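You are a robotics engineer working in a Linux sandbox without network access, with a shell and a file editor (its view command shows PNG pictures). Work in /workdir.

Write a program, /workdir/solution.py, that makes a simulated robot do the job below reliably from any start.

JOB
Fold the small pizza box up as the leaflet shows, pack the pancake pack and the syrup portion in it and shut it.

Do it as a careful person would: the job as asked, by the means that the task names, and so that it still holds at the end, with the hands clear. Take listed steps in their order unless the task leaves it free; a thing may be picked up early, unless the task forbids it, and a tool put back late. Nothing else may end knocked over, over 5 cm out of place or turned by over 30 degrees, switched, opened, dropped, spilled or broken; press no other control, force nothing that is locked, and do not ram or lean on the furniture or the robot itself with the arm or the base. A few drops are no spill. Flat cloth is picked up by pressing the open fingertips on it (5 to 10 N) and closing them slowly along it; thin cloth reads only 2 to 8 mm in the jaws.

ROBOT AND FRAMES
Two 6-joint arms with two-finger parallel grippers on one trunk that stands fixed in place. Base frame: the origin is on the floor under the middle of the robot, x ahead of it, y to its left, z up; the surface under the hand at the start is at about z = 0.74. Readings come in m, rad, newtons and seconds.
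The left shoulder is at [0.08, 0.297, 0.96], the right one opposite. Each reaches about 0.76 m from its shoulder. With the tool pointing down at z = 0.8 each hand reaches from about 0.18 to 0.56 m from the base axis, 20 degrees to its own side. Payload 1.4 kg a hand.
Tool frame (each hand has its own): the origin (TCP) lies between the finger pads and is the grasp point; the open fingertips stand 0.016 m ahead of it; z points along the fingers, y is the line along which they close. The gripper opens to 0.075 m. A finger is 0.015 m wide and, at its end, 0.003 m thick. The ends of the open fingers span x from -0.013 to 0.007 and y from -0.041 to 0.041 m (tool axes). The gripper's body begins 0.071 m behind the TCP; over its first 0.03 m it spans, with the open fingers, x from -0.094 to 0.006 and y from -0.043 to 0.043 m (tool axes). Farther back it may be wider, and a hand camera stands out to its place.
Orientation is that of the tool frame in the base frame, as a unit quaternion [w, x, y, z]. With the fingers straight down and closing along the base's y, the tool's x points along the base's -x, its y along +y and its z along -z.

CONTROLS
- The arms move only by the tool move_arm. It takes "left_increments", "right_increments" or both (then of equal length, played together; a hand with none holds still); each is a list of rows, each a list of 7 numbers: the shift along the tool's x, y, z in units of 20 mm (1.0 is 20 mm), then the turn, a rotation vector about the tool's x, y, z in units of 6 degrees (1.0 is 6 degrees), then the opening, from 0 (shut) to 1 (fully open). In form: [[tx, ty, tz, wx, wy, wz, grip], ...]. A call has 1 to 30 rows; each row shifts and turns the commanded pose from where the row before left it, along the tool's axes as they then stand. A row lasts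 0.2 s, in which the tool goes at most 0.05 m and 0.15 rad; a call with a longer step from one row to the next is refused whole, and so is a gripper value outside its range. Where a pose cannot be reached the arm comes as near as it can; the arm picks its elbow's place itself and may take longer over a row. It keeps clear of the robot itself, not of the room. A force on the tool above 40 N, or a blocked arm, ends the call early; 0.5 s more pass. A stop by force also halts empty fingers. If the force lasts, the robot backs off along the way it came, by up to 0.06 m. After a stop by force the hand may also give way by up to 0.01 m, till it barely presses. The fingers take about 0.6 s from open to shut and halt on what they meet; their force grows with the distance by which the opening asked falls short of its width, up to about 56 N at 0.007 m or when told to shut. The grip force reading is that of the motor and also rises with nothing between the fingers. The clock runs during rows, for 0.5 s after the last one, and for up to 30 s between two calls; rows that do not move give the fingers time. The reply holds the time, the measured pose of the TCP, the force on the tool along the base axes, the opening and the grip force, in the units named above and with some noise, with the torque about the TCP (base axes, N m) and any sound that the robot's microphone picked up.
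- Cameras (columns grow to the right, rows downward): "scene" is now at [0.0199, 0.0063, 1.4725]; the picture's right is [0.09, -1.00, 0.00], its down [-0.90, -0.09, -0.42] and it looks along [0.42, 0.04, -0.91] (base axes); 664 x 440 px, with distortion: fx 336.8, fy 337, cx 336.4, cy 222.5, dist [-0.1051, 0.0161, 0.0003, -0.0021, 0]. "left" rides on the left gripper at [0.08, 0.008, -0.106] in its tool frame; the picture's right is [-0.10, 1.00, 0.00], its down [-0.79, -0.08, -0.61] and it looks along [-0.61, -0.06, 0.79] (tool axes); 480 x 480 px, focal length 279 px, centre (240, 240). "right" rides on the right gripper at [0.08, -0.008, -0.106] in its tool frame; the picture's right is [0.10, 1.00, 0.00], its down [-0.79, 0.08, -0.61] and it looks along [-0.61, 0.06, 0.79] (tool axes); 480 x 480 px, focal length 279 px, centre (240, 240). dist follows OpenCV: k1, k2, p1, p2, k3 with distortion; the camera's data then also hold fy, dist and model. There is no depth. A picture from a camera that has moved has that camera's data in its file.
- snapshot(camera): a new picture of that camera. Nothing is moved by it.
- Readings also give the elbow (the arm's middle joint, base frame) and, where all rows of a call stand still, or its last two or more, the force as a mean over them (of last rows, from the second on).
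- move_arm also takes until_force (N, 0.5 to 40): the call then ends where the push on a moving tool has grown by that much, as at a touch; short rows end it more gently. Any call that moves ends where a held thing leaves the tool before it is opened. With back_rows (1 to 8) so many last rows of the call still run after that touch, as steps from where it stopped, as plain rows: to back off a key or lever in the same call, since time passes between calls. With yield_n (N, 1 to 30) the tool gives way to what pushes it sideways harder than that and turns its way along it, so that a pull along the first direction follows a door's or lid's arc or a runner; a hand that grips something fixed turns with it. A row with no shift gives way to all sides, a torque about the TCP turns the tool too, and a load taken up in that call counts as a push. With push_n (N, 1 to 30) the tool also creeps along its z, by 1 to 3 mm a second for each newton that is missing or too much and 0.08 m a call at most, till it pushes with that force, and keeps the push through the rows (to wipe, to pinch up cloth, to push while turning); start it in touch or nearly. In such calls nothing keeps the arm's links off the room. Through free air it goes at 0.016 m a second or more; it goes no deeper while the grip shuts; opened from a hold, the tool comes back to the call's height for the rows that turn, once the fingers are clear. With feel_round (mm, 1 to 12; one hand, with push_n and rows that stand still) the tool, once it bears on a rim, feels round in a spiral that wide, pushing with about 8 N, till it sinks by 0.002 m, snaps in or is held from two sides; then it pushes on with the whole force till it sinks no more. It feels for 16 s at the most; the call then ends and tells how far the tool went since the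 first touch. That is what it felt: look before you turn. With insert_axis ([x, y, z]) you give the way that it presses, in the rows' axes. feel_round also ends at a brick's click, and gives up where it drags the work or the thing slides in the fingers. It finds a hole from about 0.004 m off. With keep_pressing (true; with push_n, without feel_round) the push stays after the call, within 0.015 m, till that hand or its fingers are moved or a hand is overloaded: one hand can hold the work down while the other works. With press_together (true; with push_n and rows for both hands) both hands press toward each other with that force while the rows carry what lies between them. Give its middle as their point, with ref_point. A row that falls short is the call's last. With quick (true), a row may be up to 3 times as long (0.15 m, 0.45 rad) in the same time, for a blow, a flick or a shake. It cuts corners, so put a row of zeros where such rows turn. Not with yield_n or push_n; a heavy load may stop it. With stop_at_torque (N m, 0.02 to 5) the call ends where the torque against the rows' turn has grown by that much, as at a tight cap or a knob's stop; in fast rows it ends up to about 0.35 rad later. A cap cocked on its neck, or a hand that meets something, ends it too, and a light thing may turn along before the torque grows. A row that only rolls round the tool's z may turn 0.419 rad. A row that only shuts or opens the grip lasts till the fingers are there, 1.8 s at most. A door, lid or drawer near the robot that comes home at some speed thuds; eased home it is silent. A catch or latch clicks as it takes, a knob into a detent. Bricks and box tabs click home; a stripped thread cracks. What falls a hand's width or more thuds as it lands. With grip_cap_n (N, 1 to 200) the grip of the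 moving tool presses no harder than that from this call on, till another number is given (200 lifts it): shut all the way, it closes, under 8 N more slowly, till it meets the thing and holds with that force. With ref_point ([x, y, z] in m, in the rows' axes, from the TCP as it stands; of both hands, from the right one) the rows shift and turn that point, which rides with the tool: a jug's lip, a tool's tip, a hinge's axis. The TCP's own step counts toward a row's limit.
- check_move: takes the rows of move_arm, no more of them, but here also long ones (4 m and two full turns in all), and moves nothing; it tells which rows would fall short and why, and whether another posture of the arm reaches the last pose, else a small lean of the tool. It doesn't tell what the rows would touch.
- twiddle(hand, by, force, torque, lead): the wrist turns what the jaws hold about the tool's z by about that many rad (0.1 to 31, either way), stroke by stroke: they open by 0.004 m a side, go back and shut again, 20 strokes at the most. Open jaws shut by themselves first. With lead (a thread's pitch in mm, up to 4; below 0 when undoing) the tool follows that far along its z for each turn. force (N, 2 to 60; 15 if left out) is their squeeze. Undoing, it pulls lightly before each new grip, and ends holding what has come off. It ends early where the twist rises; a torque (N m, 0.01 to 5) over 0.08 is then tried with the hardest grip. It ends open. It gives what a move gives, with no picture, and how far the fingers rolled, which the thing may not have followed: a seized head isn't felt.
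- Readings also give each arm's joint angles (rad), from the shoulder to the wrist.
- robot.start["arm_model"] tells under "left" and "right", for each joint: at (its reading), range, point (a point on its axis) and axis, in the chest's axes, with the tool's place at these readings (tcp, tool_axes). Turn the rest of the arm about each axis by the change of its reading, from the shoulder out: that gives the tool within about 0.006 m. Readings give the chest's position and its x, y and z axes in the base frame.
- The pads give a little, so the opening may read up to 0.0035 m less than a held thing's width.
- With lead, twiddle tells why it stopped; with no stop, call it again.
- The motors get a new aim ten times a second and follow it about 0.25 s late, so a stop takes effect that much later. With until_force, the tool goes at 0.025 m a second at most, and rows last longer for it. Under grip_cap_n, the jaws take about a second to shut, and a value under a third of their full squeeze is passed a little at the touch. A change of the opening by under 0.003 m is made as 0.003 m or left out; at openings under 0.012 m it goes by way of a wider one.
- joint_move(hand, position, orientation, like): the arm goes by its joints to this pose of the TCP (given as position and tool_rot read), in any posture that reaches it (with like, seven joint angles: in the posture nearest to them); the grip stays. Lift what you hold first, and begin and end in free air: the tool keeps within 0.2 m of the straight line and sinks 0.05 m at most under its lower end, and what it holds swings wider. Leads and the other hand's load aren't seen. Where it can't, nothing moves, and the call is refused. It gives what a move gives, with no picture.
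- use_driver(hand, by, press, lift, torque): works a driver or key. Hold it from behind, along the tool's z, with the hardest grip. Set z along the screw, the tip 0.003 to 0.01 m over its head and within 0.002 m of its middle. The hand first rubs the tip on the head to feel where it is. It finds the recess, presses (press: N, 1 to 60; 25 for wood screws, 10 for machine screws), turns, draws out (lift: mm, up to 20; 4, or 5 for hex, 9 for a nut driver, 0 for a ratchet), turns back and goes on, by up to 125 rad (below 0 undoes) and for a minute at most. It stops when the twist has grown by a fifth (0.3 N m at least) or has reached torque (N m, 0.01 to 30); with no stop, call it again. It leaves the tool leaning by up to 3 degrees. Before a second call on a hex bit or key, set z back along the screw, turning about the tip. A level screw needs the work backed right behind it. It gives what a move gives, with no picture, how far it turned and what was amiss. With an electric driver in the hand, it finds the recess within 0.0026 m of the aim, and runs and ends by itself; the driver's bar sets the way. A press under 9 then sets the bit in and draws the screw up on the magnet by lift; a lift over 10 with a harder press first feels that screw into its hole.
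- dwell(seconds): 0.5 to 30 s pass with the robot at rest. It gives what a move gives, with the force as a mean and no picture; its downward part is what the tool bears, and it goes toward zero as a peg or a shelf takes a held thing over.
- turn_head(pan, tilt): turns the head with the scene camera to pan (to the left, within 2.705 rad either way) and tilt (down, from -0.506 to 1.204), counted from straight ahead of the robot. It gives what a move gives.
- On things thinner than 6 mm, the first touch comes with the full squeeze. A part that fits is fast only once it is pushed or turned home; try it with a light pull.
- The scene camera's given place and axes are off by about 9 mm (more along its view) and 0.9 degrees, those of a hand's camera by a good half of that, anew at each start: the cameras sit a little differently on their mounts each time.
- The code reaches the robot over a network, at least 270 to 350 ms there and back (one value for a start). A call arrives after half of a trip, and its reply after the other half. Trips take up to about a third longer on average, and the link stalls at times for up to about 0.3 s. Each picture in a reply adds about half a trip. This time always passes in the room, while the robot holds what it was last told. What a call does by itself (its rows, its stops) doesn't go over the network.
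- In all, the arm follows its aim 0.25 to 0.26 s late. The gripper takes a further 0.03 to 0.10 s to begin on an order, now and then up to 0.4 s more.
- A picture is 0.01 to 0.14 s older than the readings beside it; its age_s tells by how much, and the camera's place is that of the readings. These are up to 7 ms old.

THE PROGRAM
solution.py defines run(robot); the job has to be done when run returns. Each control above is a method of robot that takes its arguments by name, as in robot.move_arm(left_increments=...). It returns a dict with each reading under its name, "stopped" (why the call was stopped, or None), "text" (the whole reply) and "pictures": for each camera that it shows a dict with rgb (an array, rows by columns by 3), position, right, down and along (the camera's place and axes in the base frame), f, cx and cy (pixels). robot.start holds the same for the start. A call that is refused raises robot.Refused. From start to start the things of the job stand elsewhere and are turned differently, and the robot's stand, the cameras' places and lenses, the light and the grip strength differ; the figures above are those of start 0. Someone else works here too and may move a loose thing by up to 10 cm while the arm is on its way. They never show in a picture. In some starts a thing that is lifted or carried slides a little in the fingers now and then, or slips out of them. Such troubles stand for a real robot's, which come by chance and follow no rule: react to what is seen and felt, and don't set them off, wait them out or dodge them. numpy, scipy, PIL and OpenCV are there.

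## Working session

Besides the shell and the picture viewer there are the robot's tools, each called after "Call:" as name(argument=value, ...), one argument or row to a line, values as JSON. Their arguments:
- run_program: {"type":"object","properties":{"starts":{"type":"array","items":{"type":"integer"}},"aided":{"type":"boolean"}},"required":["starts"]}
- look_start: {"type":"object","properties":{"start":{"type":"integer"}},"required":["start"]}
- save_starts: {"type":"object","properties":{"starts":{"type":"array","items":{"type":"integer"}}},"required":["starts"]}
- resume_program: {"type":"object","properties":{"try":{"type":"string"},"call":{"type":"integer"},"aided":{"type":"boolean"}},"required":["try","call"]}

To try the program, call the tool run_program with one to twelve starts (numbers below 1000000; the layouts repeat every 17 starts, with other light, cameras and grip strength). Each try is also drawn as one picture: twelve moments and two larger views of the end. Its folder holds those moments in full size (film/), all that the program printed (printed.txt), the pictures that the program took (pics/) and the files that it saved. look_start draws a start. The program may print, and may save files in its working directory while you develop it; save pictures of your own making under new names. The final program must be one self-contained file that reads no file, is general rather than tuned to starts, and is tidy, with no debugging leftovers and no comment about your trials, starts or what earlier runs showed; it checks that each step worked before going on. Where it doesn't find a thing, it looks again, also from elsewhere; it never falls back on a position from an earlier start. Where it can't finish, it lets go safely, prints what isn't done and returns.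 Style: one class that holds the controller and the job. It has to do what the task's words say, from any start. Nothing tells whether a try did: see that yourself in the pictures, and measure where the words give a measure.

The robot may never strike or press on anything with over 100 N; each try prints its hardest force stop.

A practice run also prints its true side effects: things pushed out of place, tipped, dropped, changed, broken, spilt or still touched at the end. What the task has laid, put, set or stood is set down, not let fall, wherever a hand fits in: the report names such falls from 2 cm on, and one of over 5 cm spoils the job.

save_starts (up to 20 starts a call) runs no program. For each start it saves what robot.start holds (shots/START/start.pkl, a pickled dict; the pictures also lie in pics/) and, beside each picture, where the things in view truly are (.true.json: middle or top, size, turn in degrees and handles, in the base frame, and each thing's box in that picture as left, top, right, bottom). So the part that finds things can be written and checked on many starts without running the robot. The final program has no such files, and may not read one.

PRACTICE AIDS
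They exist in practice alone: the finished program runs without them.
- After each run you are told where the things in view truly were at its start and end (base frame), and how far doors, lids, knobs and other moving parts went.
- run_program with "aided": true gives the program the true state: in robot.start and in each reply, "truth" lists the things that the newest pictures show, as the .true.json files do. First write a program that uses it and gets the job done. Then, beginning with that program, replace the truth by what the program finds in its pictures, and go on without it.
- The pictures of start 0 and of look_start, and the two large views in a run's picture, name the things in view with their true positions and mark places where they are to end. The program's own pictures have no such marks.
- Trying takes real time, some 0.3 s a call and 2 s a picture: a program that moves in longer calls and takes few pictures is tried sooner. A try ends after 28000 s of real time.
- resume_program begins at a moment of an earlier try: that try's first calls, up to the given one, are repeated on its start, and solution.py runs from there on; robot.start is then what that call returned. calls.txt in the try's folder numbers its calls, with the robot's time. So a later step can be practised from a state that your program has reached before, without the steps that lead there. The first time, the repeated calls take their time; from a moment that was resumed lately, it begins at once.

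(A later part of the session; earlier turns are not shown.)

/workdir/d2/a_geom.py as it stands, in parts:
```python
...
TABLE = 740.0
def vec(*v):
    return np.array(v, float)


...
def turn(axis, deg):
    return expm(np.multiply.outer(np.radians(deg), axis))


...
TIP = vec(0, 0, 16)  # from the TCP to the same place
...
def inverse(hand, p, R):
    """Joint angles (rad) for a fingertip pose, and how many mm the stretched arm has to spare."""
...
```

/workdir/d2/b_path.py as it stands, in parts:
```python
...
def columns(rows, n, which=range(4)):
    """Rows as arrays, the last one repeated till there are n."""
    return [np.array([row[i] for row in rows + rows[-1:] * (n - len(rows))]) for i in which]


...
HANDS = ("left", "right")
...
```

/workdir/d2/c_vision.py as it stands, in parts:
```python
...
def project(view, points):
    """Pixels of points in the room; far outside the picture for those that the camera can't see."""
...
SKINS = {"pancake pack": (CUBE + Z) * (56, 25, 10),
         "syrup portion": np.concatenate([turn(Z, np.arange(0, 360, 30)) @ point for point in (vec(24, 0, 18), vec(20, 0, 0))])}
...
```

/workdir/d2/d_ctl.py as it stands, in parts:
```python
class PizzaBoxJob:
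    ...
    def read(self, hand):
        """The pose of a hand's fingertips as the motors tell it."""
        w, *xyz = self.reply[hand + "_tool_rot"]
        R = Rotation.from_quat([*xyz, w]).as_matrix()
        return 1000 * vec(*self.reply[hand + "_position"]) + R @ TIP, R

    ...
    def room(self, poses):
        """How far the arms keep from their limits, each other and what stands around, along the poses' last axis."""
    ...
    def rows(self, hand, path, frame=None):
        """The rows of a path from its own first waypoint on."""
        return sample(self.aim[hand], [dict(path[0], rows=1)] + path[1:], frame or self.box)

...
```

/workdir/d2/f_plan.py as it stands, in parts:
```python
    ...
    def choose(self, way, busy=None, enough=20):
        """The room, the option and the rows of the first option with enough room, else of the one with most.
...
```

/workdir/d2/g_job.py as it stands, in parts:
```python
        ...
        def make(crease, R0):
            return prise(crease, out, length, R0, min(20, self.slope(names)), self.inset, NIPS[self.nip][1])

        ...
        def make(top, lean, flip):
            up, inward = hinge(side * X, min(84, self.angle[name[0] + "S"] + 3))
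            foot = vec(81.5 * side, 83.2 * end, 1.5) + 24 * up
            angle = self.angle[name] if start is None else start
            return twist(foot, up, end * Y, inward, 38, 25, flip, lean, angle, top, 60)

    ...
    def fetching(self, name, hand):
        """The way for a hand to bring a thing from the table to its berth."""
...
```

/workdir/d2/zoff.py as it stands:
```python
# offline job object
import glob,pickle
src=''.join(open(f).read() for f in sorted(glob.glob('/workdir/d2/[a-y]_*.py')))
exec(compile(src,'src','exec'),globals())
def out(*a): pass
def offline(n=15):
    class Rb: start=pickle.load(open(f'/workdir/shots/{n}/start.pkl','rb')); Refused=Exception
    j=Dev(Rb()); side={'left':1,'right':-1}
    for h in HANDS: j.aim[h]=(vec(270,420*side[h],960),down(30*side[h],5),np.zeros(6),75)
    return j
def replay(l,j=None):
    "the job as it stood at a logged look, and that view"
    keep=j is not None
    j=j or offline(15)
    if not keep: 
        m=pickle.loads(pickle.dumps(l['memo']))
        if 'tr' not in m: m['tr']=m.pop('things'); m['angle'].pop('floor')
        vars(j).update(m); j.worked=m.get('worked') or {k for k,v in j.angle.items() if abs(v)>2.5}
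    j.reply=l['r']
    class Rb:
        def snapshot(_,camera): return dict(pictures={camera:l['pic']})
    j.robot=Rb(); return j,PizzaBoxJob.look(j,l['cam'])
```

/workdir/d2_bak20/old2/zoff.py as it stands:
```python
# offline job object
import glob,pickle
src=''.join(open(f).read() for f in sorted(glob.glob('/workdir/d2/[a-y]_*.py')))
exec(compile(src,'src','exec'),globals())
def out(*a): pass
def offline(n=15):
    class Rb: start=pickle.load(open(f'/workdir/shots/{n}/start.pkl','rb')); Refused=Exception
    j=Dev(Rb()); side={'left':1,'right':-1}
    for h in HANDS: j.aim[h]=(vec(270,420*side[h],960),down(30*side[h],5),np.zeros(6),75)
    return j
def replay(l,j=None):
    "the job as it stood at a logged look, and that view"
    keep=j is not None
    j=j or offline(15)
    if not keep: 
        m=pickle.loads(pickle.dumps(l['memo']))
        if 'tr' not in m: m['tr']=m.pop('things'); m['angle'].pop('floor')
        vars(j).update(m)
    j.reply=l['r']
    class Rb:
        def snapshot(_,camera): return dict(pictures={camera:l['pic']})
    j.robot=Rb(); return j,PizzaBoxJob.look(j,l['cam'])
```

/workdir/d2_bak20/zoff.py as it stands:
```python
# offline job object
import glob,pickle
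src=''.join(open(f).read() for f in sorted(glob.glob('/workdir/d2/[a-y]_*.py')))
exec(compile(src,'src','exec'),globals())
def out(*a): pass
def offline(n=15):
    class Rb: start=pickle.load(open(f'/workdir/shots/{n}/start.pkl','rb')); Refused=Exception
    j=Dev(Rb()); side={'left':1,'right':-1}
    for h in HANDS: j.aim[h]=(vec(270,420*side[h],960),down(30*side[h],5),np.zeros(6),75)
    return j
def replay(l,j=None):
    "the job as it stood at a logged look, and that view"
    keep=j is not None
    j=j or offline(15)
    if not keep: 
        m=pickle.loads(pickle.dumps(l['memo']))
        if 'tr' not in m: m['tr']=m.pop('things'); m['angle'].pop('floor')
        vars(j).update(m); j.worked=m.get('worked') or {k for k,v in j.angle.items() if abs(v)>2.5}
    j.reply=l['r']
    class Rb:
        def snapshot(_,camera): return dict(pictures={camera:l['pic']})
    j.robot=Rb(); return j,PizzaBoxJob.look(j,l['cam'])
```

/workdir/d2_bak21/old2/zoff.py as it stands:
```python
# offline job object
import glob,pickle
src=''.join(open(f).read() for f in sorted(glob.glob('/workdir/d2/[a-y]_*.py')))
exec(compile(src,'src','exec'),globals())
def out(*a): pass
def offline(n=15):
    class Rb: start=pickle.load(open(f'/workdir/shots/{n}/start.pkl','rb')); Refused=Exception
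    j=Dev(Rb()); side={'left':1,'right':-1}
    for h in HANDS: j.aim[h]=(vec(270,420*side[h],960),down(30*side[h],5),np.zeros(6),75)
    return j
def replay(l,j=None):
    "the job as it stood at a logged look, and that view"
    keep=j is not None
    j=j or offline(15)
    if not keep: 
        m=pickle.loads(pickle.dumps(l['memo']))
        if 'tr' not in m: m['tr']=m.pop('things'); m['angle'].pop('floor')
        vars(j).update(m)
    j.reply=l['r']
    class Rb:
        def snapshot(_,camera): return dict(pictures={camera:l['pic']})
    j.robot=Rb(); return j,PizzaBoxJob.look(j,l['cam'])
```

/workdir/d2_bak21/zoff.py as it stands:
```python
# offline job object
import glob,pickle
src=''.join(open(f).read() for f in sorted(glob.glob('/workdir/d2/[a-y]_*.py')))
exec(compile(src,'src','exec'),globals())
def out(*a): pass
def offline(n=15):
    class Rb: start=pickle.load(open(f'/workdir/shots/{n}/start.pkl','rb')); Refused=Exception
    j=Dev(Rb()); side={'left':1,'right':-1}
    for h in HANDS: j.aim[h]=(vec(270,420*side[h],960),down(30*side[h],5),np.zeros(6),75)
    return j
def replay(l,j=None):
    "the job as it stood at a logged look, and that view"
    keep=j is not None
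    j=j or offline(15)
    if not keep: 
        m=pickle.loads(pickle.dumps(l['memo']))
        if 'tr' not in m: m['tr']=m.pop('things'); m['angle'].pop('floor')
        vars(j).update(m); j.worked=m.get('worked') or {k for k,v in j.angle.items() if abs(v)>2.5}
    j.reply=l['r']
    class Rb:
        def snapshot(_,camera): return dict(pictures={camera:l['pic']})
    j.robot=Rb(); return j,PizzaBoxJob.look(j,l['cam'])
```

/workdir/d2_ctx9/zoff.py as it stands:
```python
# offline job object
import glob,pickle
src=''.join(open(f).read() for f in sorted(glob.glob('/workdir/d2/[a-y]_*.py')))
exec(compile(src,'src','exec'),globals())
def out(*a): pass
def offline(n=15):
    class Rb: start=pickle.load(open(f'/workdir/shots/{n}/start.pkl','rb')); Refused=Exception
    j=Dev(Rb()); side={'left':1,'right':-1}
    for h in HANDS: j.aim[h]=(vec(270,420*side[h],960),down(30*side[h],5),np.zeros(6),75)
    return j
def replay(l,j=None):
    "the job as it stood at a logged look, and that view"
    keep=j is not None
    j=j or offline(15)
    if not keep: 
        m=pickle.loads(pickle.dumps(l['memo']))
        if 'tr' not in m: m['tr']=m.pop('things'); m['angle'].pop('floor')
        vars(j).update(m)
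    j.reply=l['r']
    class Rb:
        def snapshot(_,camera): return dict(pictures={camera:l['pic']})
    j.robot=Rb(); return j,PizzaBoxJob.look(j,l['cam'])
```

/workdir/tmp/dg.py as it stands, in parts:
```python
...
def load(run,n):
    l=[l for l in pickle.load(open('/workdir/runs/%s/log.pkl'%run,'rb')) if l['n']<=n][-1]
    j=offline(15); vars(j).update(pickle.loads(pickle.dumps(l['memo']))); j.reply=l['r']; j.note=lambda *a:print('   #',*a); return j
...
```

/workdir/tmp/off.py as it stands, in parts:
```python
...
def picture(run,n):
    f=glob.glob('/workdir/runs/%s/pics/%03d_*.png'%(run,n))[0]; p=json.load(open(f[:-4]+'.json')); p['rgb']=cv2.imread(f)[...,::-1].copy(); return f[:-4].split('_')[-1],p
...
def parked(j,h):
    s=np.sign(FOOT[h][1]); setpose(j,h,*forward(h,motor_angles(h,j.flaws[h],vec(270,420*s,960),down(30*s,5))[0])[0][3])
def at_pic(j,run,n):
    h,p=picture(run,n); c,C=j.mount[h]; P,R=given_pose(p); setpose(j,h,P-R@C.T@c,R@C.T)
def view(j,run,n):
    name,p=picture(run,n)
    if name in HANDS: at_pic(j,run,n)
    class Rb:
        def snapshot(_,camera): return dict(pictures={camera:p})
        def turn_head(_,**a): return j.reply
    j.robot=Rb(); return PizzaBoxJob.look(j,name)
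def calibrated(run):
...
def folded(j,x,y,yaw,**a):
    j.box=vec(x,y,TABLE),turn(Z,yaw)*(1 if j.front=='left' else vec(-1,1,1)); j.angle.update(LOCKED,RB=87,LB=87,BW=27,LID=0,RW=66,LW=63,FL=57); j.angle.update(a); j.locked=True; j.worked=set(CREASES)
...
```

View /workdir/tmp/a.png

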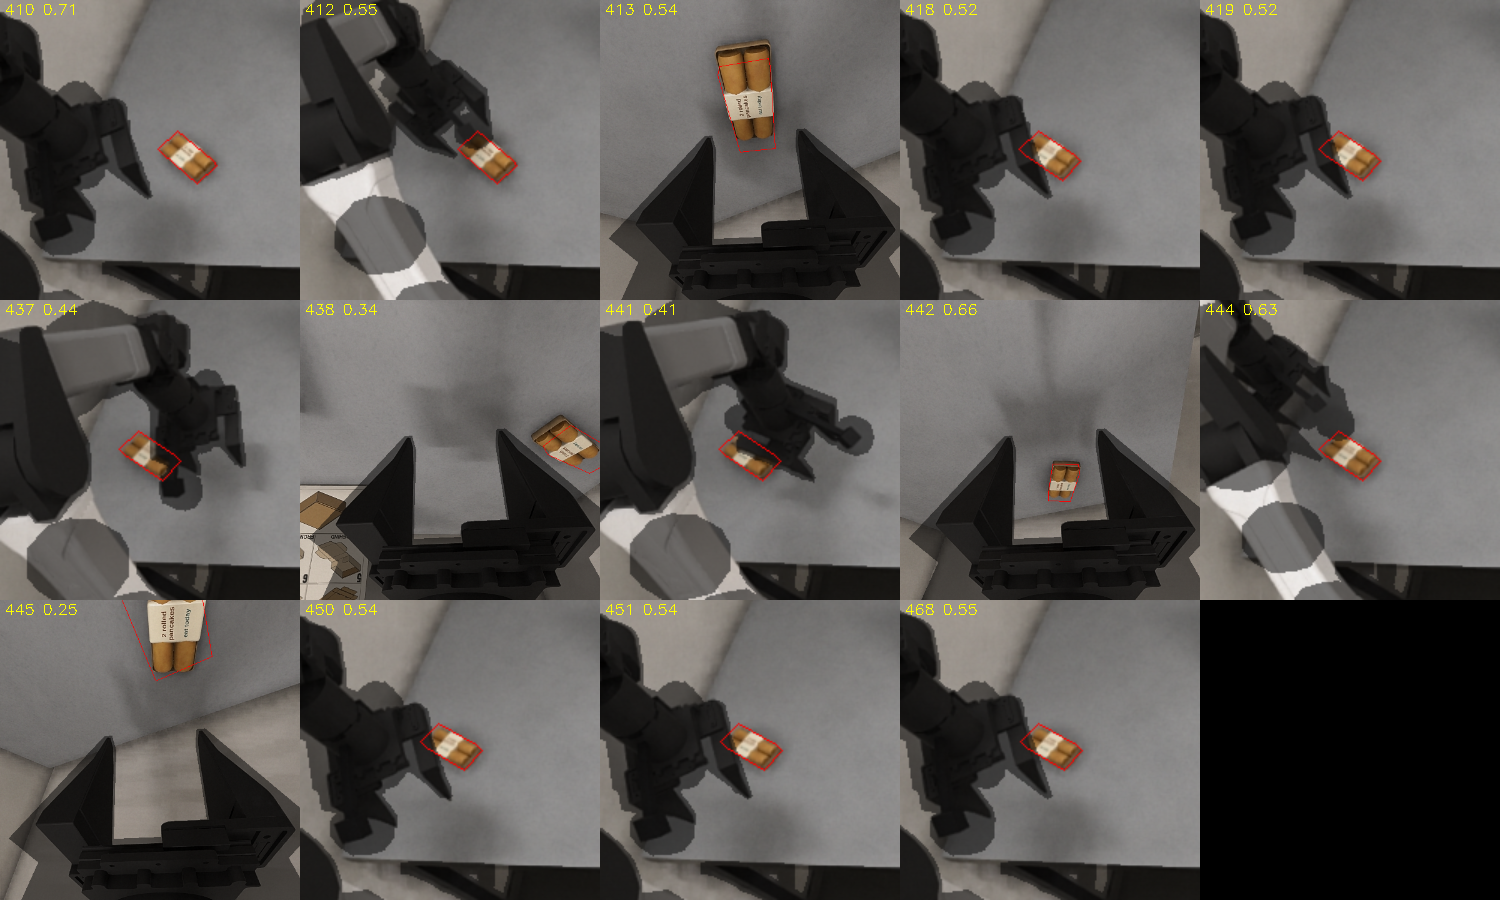

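```bash
cd /workdir; cat > tmp/t2.py <<'EOF'
exec(open('/workdir/tmp/off.py').read())
run='140_start116'; j=calibrated(run)
folded(j,370,95,174); N='pancake pack'; j.wanted=N
for h in HANDS: parked(j,h)
for pose in ((476,488,54),(480,568,60),(484,576,63),(500,572,63)):
    j.things[N]=vec(*pose[:2],TABLE),turn(Z,pose[2]); way=j.fetching(N,'left'); print(pose,j.choose(way)[:2])
    for o in way.options:
        parts=way.make(*o); s=''
        for part in (parts[0]+parts[1],parts[2]+parts[3]):
            r=j.room({'left':columns(j.rows('left',part),0)}); s+=' | '+str({k[1][:5]:int(v) for k,v in r.items() if v<20})
        if pose[0]==484: print('   ',o,s)
at_pic(j,run,445); p,R=j.pose('left'); print(I(p),R.round(2).tolist(),np.degrees(inverse('left',*j.read('left'))[0]))
EOF
python3 tmp/t2.py
```

```text
(476, 488, 54) (np.float64(33.90884651807323), (10, 0, 90))
(480, 568, 60) (np.float64(17.617117781022046), (10, 0, 90))
(484, 576, 63) (np.float64(-4.452262554878303), (10, 0, 90))
    (0, 0, 90)  | {'reach': -115, 'joint': -20} | {}
    (0, 0, -90)  | {'reach': -115, 'joint': -20} | {'joint': 9}
    (0, 180, 90)  | {'joint': -70} | {}
    (0, 180, -90)  | {'joint': -70} | {'joint': 9}
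    (10, 0, 90)  | {'reach': -4, 'joint': -1} | {}
    (10, 0, -90)  | {'reach': -4, 'joint': -1} | {'joint': -3}
    (10, 180, 90)  | {'reach': -4, 'joint': -77} | {}
    (10, 180, -90)  | {'reach': -4, 'joint': -77} | {'joint': -3}
    (-10, 0, 90)  | {'reach': -222, 'joint': -39} | {}
    (-10, 0, -90)  | {'reach': -222, 'joint': -39} | {}
    (-10, 180, 90)  | {'joint': -66} | {}
    (-10, 180, -90)  | {'joint': -66} | {}
    (-20, 0, 90)  | {'reach': -322, 'joint': -57} | {}
    (-20, 0, -90)  | {'reach': -322, 'joint': -57} | {}
    (-20, 180, 90)  | {'joint': -64} | {}
    (-20, 180, -90)  | {'joint': -64} | {}
(500, 572, 63) (np.float64(-38.25241516407334), (10, 0, 90))
[478 574 802] [[-0.45, -0.89, 0.04], [-0.88, 0.45, 0.13], [-0.14, 0.02, -0.99]] [ 33.  77. -73.  86.   5. -31.]
```

```bash
cd /workdir; cat > tmp/t3.py <<'EOF'
exec(open('/workdir/tmp/off.py').read())
run='140_start116'; j=calibrated(run)
folded(j,370,95,174); N='pancake pack'; ims=[]
for sc,hd,pose in ((412,413,(476,488,54)),(444,445,(480,568,60))):
    parked(j,'right'); at_pic(j,run,hd); print(picture(run,hd)[1]|dict(rgb=0))
    for n in (sc,hd):
        v=view(j,run,n); im=v['rgb'][...,::-1].copy(); im=np.uint8(255*(im/255)**.6); k=3 if n==sc else 1.25
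        im=cv2.resize(im,None,fx=k,fy=k,interpolation=cv2.INTER_CUBIC)
        cv2.polylines(im,[cv2.convexHull(np.int32(k*project(v,vec(*pose[:2],TABLE)+SKINS[N]@turn(Z,pose[2]).T)))],True,(0,0,255),1)
        p,R=j.pose('left')
        if n==sc:
            for c in (p+R[:,1]*37,p-R[:,1]*37,p+R@j.mount['left'][0]): cv2.circle(im,np.int32(k*project(v,c)),4,(0,255,0),1)
            im=im[150:750,50:650]
        ims.append(im)
cv2.imwrite('tmp/a.png',np.vstack([np.hstack(ims[:2]),np.hstack(ims[2:])]))
EOF
python3 tmp/t3.py
```

```text
{'position': [0.4152, 0.4043, 0.9344], 'right': [-0.7532, 0.6548, 0.0623], 'down': [0.5209, 0.536, 0.6643], 'along': [0.4016, 0.5329, -0.7448], 'f': 279.0, 'cx': 240.0, 'cy': 240.0, 'age_s': 0.047, 'rgb': 0}
{'position': [0.4373, 0.4802, 0.9239], 'right': [-0.8468, 0.525, 0.0857], 'down': [0.4505, 0.6222, 0.6402], 'along': [0.2828, 0.5807, -0.7634], 'f': 279.0, 'cx': 240.0, 'cy': 240.0, 'age_s': 0.021, 'rgb': 0}
```

View /workdir/tmp/a.png

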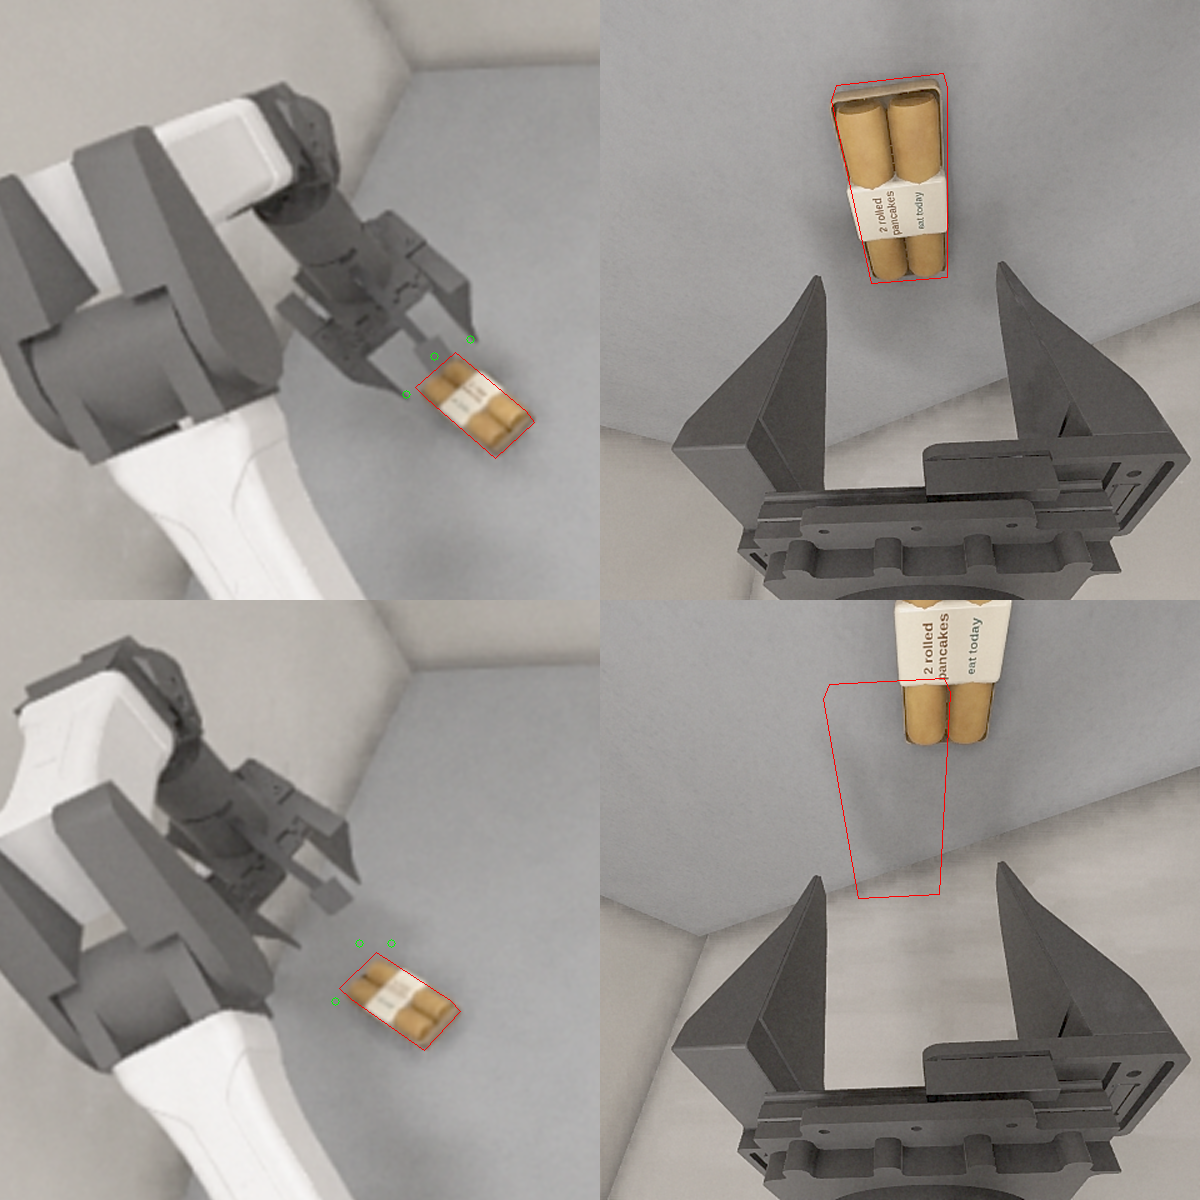

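```bash
cd /workdir; cat > tmp/t4.py <<'EOF'
exec(open('/workdir/d2/zoff.py').read())
import collections
rows=[]
for d in sorted(glob.glob('/workdir/runs/13[139]_start*/log.pkl')):
    for l in pickle.load(open(d,'rb')):
        if l.get('cam') in HANDS or 'tag' in l:
            r=l['r']
            for h in HANDS:
                if l.get('cam',h)!=h or h+'_joint angles' not in r: continue
                w,*x=r[h+'_tool_rot']; R=Rotation.from_quat([*x,w]).as_matrix(); p=1000*vec(*r[h+'_position'])+R@TIP
                q,sp=inverse(h,p,R)
                if sp<6: rows.append((round(sp,1),d.split('/')[-2],l['n'],h,l.get('cam') or 'tag '+l['tag'],I(np.degrees(q)),I(np.degrees(r[h+'_joint angles'])),I(r[h+'_ft_force'])))
for r in sorted(rows)[:60]: print(*r)
EOF
python3 tmp/t4.py; python3 - <<'EOF'
import pickle
s=pickle.load(open('/workdir/shots/116/start.pkl','rb'))
for j in s['arm_model']['left'].get('joints',[]): print(j)
print(s['arm_model']['left'].keys())
EOF
```

```text
0.0 133_start43 251 right tag travel [20 73 -75 82 27 15] [20 72 0 18 80 63 15] [0 0 -1]
0.1 133_start47 249 right tag  [35 71 -74 83 28 4] [35 69 0 19 82 62 4] [1 2 0]
0.2 139_start61 269 right tag  [69 74 -73 74 -11 -1] [69 74 0 17 74 101 -1] [1 0 0]
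0.2 139_start61 272 right right [69 74 -73 74 -11 -1] [69 74 0 17 74 101 -1] [1 0 0]
0.2 139_start61 299 right tag travel [33 73 -73 75 26 20] [33 72 0 18 74 64 20] [0 0 -1]
0.4 139_start52 68 left tag  [-37 75 -72 85 -20 24] [37 75 0 18 85 69 -24] [0 -1 -1]
0.4 139_start52 70 left left [-37 75 -72 85 -20 24] [37 75 0 18 85 69 -24] [0 -1 -1]
0.5 133_start43 246 right tag  [20 72 -71 80 27 15] [20 72 0 18 81 63 15] [1 1 -1]
0.5 133_start43 247 right tag  [20 71 -71 80 27 15] [20 72 0 18 80 63 15] [1 1 0]
0.5 133_start43 250 right right [20 71 -71 80 27 15] [20 72 0 18 80 63 15] [1 1 0]
0.5 133_start46 401 right tag leave [53 72 -71 82 -13 51] [53 72 0 19 82 103 51] [-1 -1 0]
0.5 133_start46 404 right right [53 72 -71 82 -13 51] [53 72 0 19 82 103 51] [-1 -1 0]
0.6 131_start20 297 right tag travel [19 70 -71 77 25 20] [19 70 0 19 77 65 20] [0 -1 0]
0.7 131_start20 292 right tag  [19 70 -70 77 25 20] [19 70 0 19 77 65 20] [-2 0 0]
0.8 133_start47 250 right tag  [35 70 -70 81 28 4] [35 69 0 20 81 62 4] [1 0 0]
0.8 133_start47 253 right right [35 70 -70 81 28 4] [35 69 0 20 81 62 4] [1 0 0]
0.9 131_start20 293 right tag  [19 70 -70 76 25 20] [19 70 0 19 77 65 20] [-2 -1 0]
0.9 131_start20 296 right right [19 70 -70 76 25 20] [19 70 0 19 77 65 20] [-2 -1 0]
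0.9 133_start48 43 right tag travel [42 74 -69 69 -1 -4] [42 74 0 21 69 91 -4] [-2 -1 0]
0.9 133_start48 46 right right [42 74 -69 69 -1 -4] [42 74 0 21 69 91 -4] [-2 -1 0]
0.9 133_start49 560 right tag travel [44 71 -69 50 47 -15] [44 71 0 21 50 43 -15] [2 1 1]
0.9 139_start61 209 right tag  [66 72 -69 73 -12 2] [67 72 0 21 73 102 2] [1 4 -1]
0.9 139_start61 212 right right [66 72 -69 73 -12 2] [67 72 0 21 73 102 2] [1 4 -1]
1.0 133_start47 254 right tag travel [35 69 -69 81 28 4] [35 69 0 21 81 62 4] [0 0 0]
1.0 139_start61 298 right tag  [33 71 -69 73 26 20] [33 71 0 21 73 64 20] [-1 0 0]
1.2 133_start44 309 right tag travel [29 69 -68 76 28 15] [29 69 0 23 75 62 15] [0 0 1]
1.2 139_start61 302 right tag  [32 70 -69 74 27 20] [32 69 0 22 74 63 20] [-2 0 0]
1.2 139_start61 303 right tag  [32 70 -69 74 27 20] [32 69 0 22 74 63 20] [0 0 0]
1.2 139_start61 306 right right [32 70 -69 74 27 20] [32 69 0 22 74 63 20] [0 0 0]
1.3 133_start44 304 right tag  [29 69 -68 76 28 15] [29 69 0 23 76 62 15] [-3 -2 0]
1.3 133_start44 305 right tag  [29 69 -68 76 28 15] [29 69 0 22 75 62 15] [0 0 0]
1.3 133_start44 308 right right [29 69 -68 76 28 15] [29 69 0 22 75 62 15] [0 0 0]
1.3 139_start54 259 right tag  [57 72 -68 72 -13 2] [57 72 0 21 72 103 2] [0 1 0]
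1.3 139_start54 262 right right [57 72 -68 72 -13 2] [57 72 0 21 72 103 2] [0 1 0]
1.3 139_start61 294 right tag travel [33 71 -68 73 26 20] [33 71 0 21 73 64 20] [-2 -1 1]
1.3 139_start61 297 right right [33 71 -68 73 26 20] [33 71 0 21 73 64 20] [-2 -1 1]
1.4 131_start31 42 right tag travel [42 73 -68 68 -1 -4] [42 73 0 23 68 91 -4] [1 2 0]
1.4 131_start31 45 right right [42 73 -68 68 -1 -4] [42 73 0 23 68 91 -4] [1 2 0]
1.4 133_start49 556 right tag  [44 72 -68 52 46 -15] [44 72 0 22 52 44 -15] [1 1 0]
1.4 133_start49 559 right right [44 72 -68 52 46 -15] [44 72 0 22 52 44 -15] [1 1 0]
1.4 139_start61 307 right tag travel [32 69 -68 74 27 20] [32 69 0 22 74 63 20] [0 0 -1]
2.1 131_start23 147 right tag  [60 70 -66 70 -16 9] [60 70 0 23 71 106 9] [1 0 0]
2.1 131_start23 150 right right [60 70 -66 70 -16 9] [60 70 0 23 71 106 9] [1 0 0]
2.2 133_start35 615 right tag travel [41 64 -66 70 59 -55] [41 63 0 25 70 31 -55] [2 3 0]
2.4 133_start35 611 right tag  [41 64 -65 71 59 -55] [41 64 0 25 71 31 -55] [1 1 0]
2.4 133_start35 614 right right [41 64 -65 71 59 -55] [41 64 0 25 71 31 -55] [1 1 0]
2.5 133_start43 64 right tag travel [56 71 -65 71 -13 4] [56 71 0 25 71 103 4] [2 2 0]
2.5 139_start61 208 right tag slide [67 77 -65 65 -12 3] [67 77 0 24 65 102 3] [0 -2 2]
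2.6 131_start19 299 right tag  [22 69 -65 77 26 14] [22 69 0 25 77 64 14] [0 0 0]
2.7 139_start57 281 right tag  [20 67 -65 71 24 18] [20 67 0 26 71 66 18] [-3 -2 -1]
2.8 139_start57 282 right tag  [20 67 -64 71 24 18] [20 67 0 25 72 66 18] [-4 -1 0]
2.8 139_start57 285 right right [20 67 -64 71 24 18] [20 67 0 25 72 66 18] [-4 -1 0]
2.9 133_start46 396 right tag travel [53 68 -64 76 -13 52] [53 68 0 26 76 103 52] [3 2 0]
2.9 133_start46 399 right right [53 68 -64 76 -13 52] [53 68 0 26 76 103 52] [3 2 0]
2.9 139_start57 286 right tag travel [20 67 -64 71 24 18] [20 67 0 25 72 66 18] [-1 -1 -1]
3.2 131_start23 151 right tag travel [61 70 -63 68 -16 9] [61 70 0 27 68 106 9] [3 2 1]
3.2 133_start43 242 right tag travel [20 68 -63 75 27 15] [20 69 0 27 75 63 15] [-4 0 0]
3.2 133_start47 246 right tag travel [35 68 -63 77 28 3] [35 68 0 27 77 62 3] [-3 -3 0]
3.2 133_start50 236 left tag rise [-46 72 -63 71 32 -18] [45 72 0 26 71 122 18] [-2 6 -1]
3.3 131_start19 300 right tag  [21 67 -63 76 26 14] [21 67 0 27 76 64 14] [4 1 0]
dict_keys(['at', 'range', 'point', 'axis', 'slides', 'tcp', 'tool_axes'])
```

```bash
cd /workdir && ls && cmp solution.py final_v1.py && wc -l solution.py d2/*.py
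```

```text
d2
d2_bak14
d2_bak15
d2_bak16
d2_bak17
d2_bak18
d2_bak19
d2_bak20
d2_bak21
d2_ctx9
dev
final_v1.py
pics
runs
shots
solution.py
start0
tmp
  2225 solution.py
   173 d2/a_geom.py
    86 d2/b_path.py
    13 d2/blk.py
    53 d2/c_card.py
   322 d2/c_vision.py
   328 d2/c_ways.py
   232 d2/d_ctl.py
     3 d2/e1.py
     3 d2/e2.py
     5 d2/e3.py
    11 d2/e4.py
     7 d2/e5.py
   239 d2/e_see.py
   162 d2/f_plan.py
   579 d2/g_job.py
    13 d2/lg.py
    11 d2/m.py
    18 d2/ovl.py
    98 d2/y_dev.py
    60 d2/zfinal.py
    22 d2/zoff.py
  4663 total
```

```bash
cd /workdir && grep -n "def " d2/g_job.py d2/c_ways.py d2/f_plan.py
```

```text
d2/g_job.py:4:    def holding(self, hand, y, press, away=15):
d2/g_job.py:9:    def ready(self, work, hold=None):
d2/g_job.py:16:    def take(self, hand, path, cap=200):
d2/g_job.py:21:    def check_grip(self, hand):
d2/g_job.py:25:    def slope(self, names):
d2/g_job.py:29:    def prising(self, hand, names, out, length, spots):
d2/g_job.py:30:        def make(crease, R0):
d2/g_job.py:35:    def prise_up(self, way, names, enough):
d2/g_job.py:53:    def either(self, job):
d2/g_job.py:61:    def side_job(self, name, hand, stage):
d2/g_job.py:65:        def fold(crease, R0):
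d2/g_job.py:74:    def fold_side(self):
d2/g_job.py:87:    def ear(self, name, tops=(135, 125, 105, 85), start=None):
d2/g_job.py:91:        def make(top, lean, flip):
d2/g_job.py:99:    def ear_job(self, names):
d2/g_job.py:103:    def fold_ears(self, names):
d2/g_job.py:123:    def front_ways(self):
d2/g_job.py:125:        def make(crease, R0):
d2/g_job.py:136:    def raise_front(self):
d2/g_job.py:150:    def rolling(self):
d2/g_job.py:152:        def steady(lean):
d2/g_job.py:156:        def make(lean):
d2/g_job.py:162:    def seating(self, y=-83):
d2/g_job.py:166:    def seat_tabs(self):
d2/g_job.py:192:    def lock_front(self):
d2/g_job.py:219:    def tray_hold(self):
d2/g_job.py:225:    def grip_tray(self, work):
d2/g_job.py:234:    def free_tray(self):
d2/g_job.py:240:    def back_ways(self):
d2/g_job.py:242:        def make(crease, R0):
d2/g_job.py:250:    def lift_back(self):
d2/g_job.py:270:    def shoving(self):
d2/g_job.py:273:    def raise_back(self):
d2/g_job.py:290:    def wing(self, name):
d2/g_job.py:292:        def make(end, lean, flip):
d2/g_job.py:298:    def flap(self):
d2/g_job.py:301:    def lid_angles(self):
d2/g_job.py:304:    def work_lid(self, way, **guess):
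d2/g_job.py:313:    def berth(self, name):
d2/g_job.py:318:    def fetching(self, name, hand):
d2/g_job.py:322:        def make(pitch, swing, facing):
d2/g_job.py:327:        def backs_clear(pitch, _, facing):
d2/g_job.py:334:    def putting(self, name):
d2/g_job.py:339:    def pack(self, name):
d2/g_job.py:369:    def carry(self, hand, path):
d2/g_job.py:374:    def closing_ways(self):
d2/g_job.py:382:    def together(self, back, front, tag, check=True):
d2/g_job.py:388:    def lower_lid(self):
d2/g_job.py:414:    def check_wings(self):
d2/g_job.py:418:    def wings_in(self):
d2/g_job.py:421:    def shut_lid(self):
d2/g_job.py:435:    def flap_in(self):
d2/g_job.py:438:    def lid_low(self):
d2/g_job.py:442:    def lift_again(self, end):
d2/g_job.py:449:    def repack(self):
d2/g_job.py:457:    def close(self):
d2/g_job.py:486:    def let_go(self):
d2/g_job.py:502:    def review(self, least):
d2/g_job.py:506:    def take_stock(self):
d2/g_job.py:516:    def attempt(self, what, done, act, *arguments):
d2/g_job.py:533:    def prepare(self):
d2/g_job.py:546:    def past(self, limit, *names):
d2/g_job.py:549:    def back_stands(self):
d2/g_job.py:552:    def steps(self):
d2/g_job.py:568:    def run(self):
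d2/c_ways.py:4:def pin(p, R, press, width=0):
d2/c_ways.py:12:def prise(crease, out, length, R0, start, inset, press):
d2/c_ways.py:33:def clamp(crease, out, length, R0, start, tilt):
d2/c_ways.py:54:def between(start, end):
d2/c_ways.py:59:def swing(crease, out, radius, R0, start, end, rest):
d2/c_ways.py:63:    def held(angle, strain, rows=1):
d2/c_ways.py:71:def twist(foot, up, along, inward, radius, depth, flip, lean, start, end, moment):
d2/c_ways.py:84:def on_front(wall, bend, reach, off=0):
d2/c_ways.py:92:def on_side(name, angle, y, lean, radius=31, **more):
d2/c_ways.py:99:def side_grip(name, angle, y, lean):
d2/c_ways.py:110:def roll_over(wall0, bend0, side0, x=39.0, near=33):
d2/c_ways.py:114:    def touch(wall, bend, radius, off, width, tilt, lean, spin=0, push=0, press=0, **more):
d2/c_ways.py:121:    def braced(bend, radius, lean, push, rows):
d2/c_ways.py:136:def roll_again(wall0, lean, x=39.0):
d2/c_ways.py:141:    def astride(x, y, width, spin, tilt=0, lean=0, z=31, **more):
d2/c_ways.py:145:    def corner(wall, width, spin, **more):
d2/c_ways.py:158:def pinch_front(x, R):
d2/c_ways.py:163:def tray_grip(pitch):
d2/c_ways.py:168:def tuck(pitch):
d2/c_ways.py:177:def on_lid(wall, lid, s):
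d2/c_ways.py:183:def on_flap(wall, lid, flap, R0, reach=22, **more):
d2/c_ways.py:188:def swing_lid(R0, reach, *stops):
d2/c_ways.py:193:    def held(wall, lid, flap, pull):
d2/c_ways.py:201:def lift_lid(R0, reach):
d2/c_ways.py:207:def take_flap(wall, lid, flap, R0):
d2/c_ways.py:213:def lift_folded_lid(wall, lid, flap, R0):
d2/c_ways.py:219:def bend_flap(wall, lid, start, R0, end):
d2/c_ways.py:227:def shove(pitch, wall, lid):
d2/c_ways.py:229:    def touch(wall, lid, s, tilt, push=0, speed=15):
d2/c_ways.py:241:def fetch(p, heading, goal, facing, pitch, grip):
d2/c_ways.py:250:def cradle(side, wall, lid, s, lean, roll, rolled=1, gap=0, push=1, squeeze=0, out=0, **more):
d2/c_ways.py:261:def steer_wing(side, dip, roll, start):
d2/c_ways.py:272:def far_cradle(wall, lid, dip, start):
d2/c_ways.py:285:def near_cradle(dip, start):
d2/c_ways.py:292:def lip(lid, pitch, gap=0, roll=27, push=0, squeeze=0, **more):
d2/c_ways.py:300:def shut(lid, pitch):
d2/c_ways.py:310:def reopen(wall, lid, flap, end, pitch):
d2/c_ways.py:312:    def under(lid, reach, drop, width, **more):
d2/c_ways.py:324:def backstop(pitch):
d2/f_plan.py:4:    def choose(self, way, busy=None, enough=20):
d2/f_plan.py:25:    def other(self, hand):
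d2/f_plan.py:28:    def room_for(self, work, hold=None):
d2/f_plan.py:34:    def approach(self, way, busy=None, cap=200):
d2/f_plan.py:51:    def room_at(self, way, origins, axes, enough=30):
d2/f_plan.py:65:    def card_room(self, origins, axes):
d2/f_plan.py:73:    def drags(self):
d2/f_plan.py:86:    def better_place(self, jobs, enough):
d2/f_plan.py:137:    def place(self, *jobs):
```

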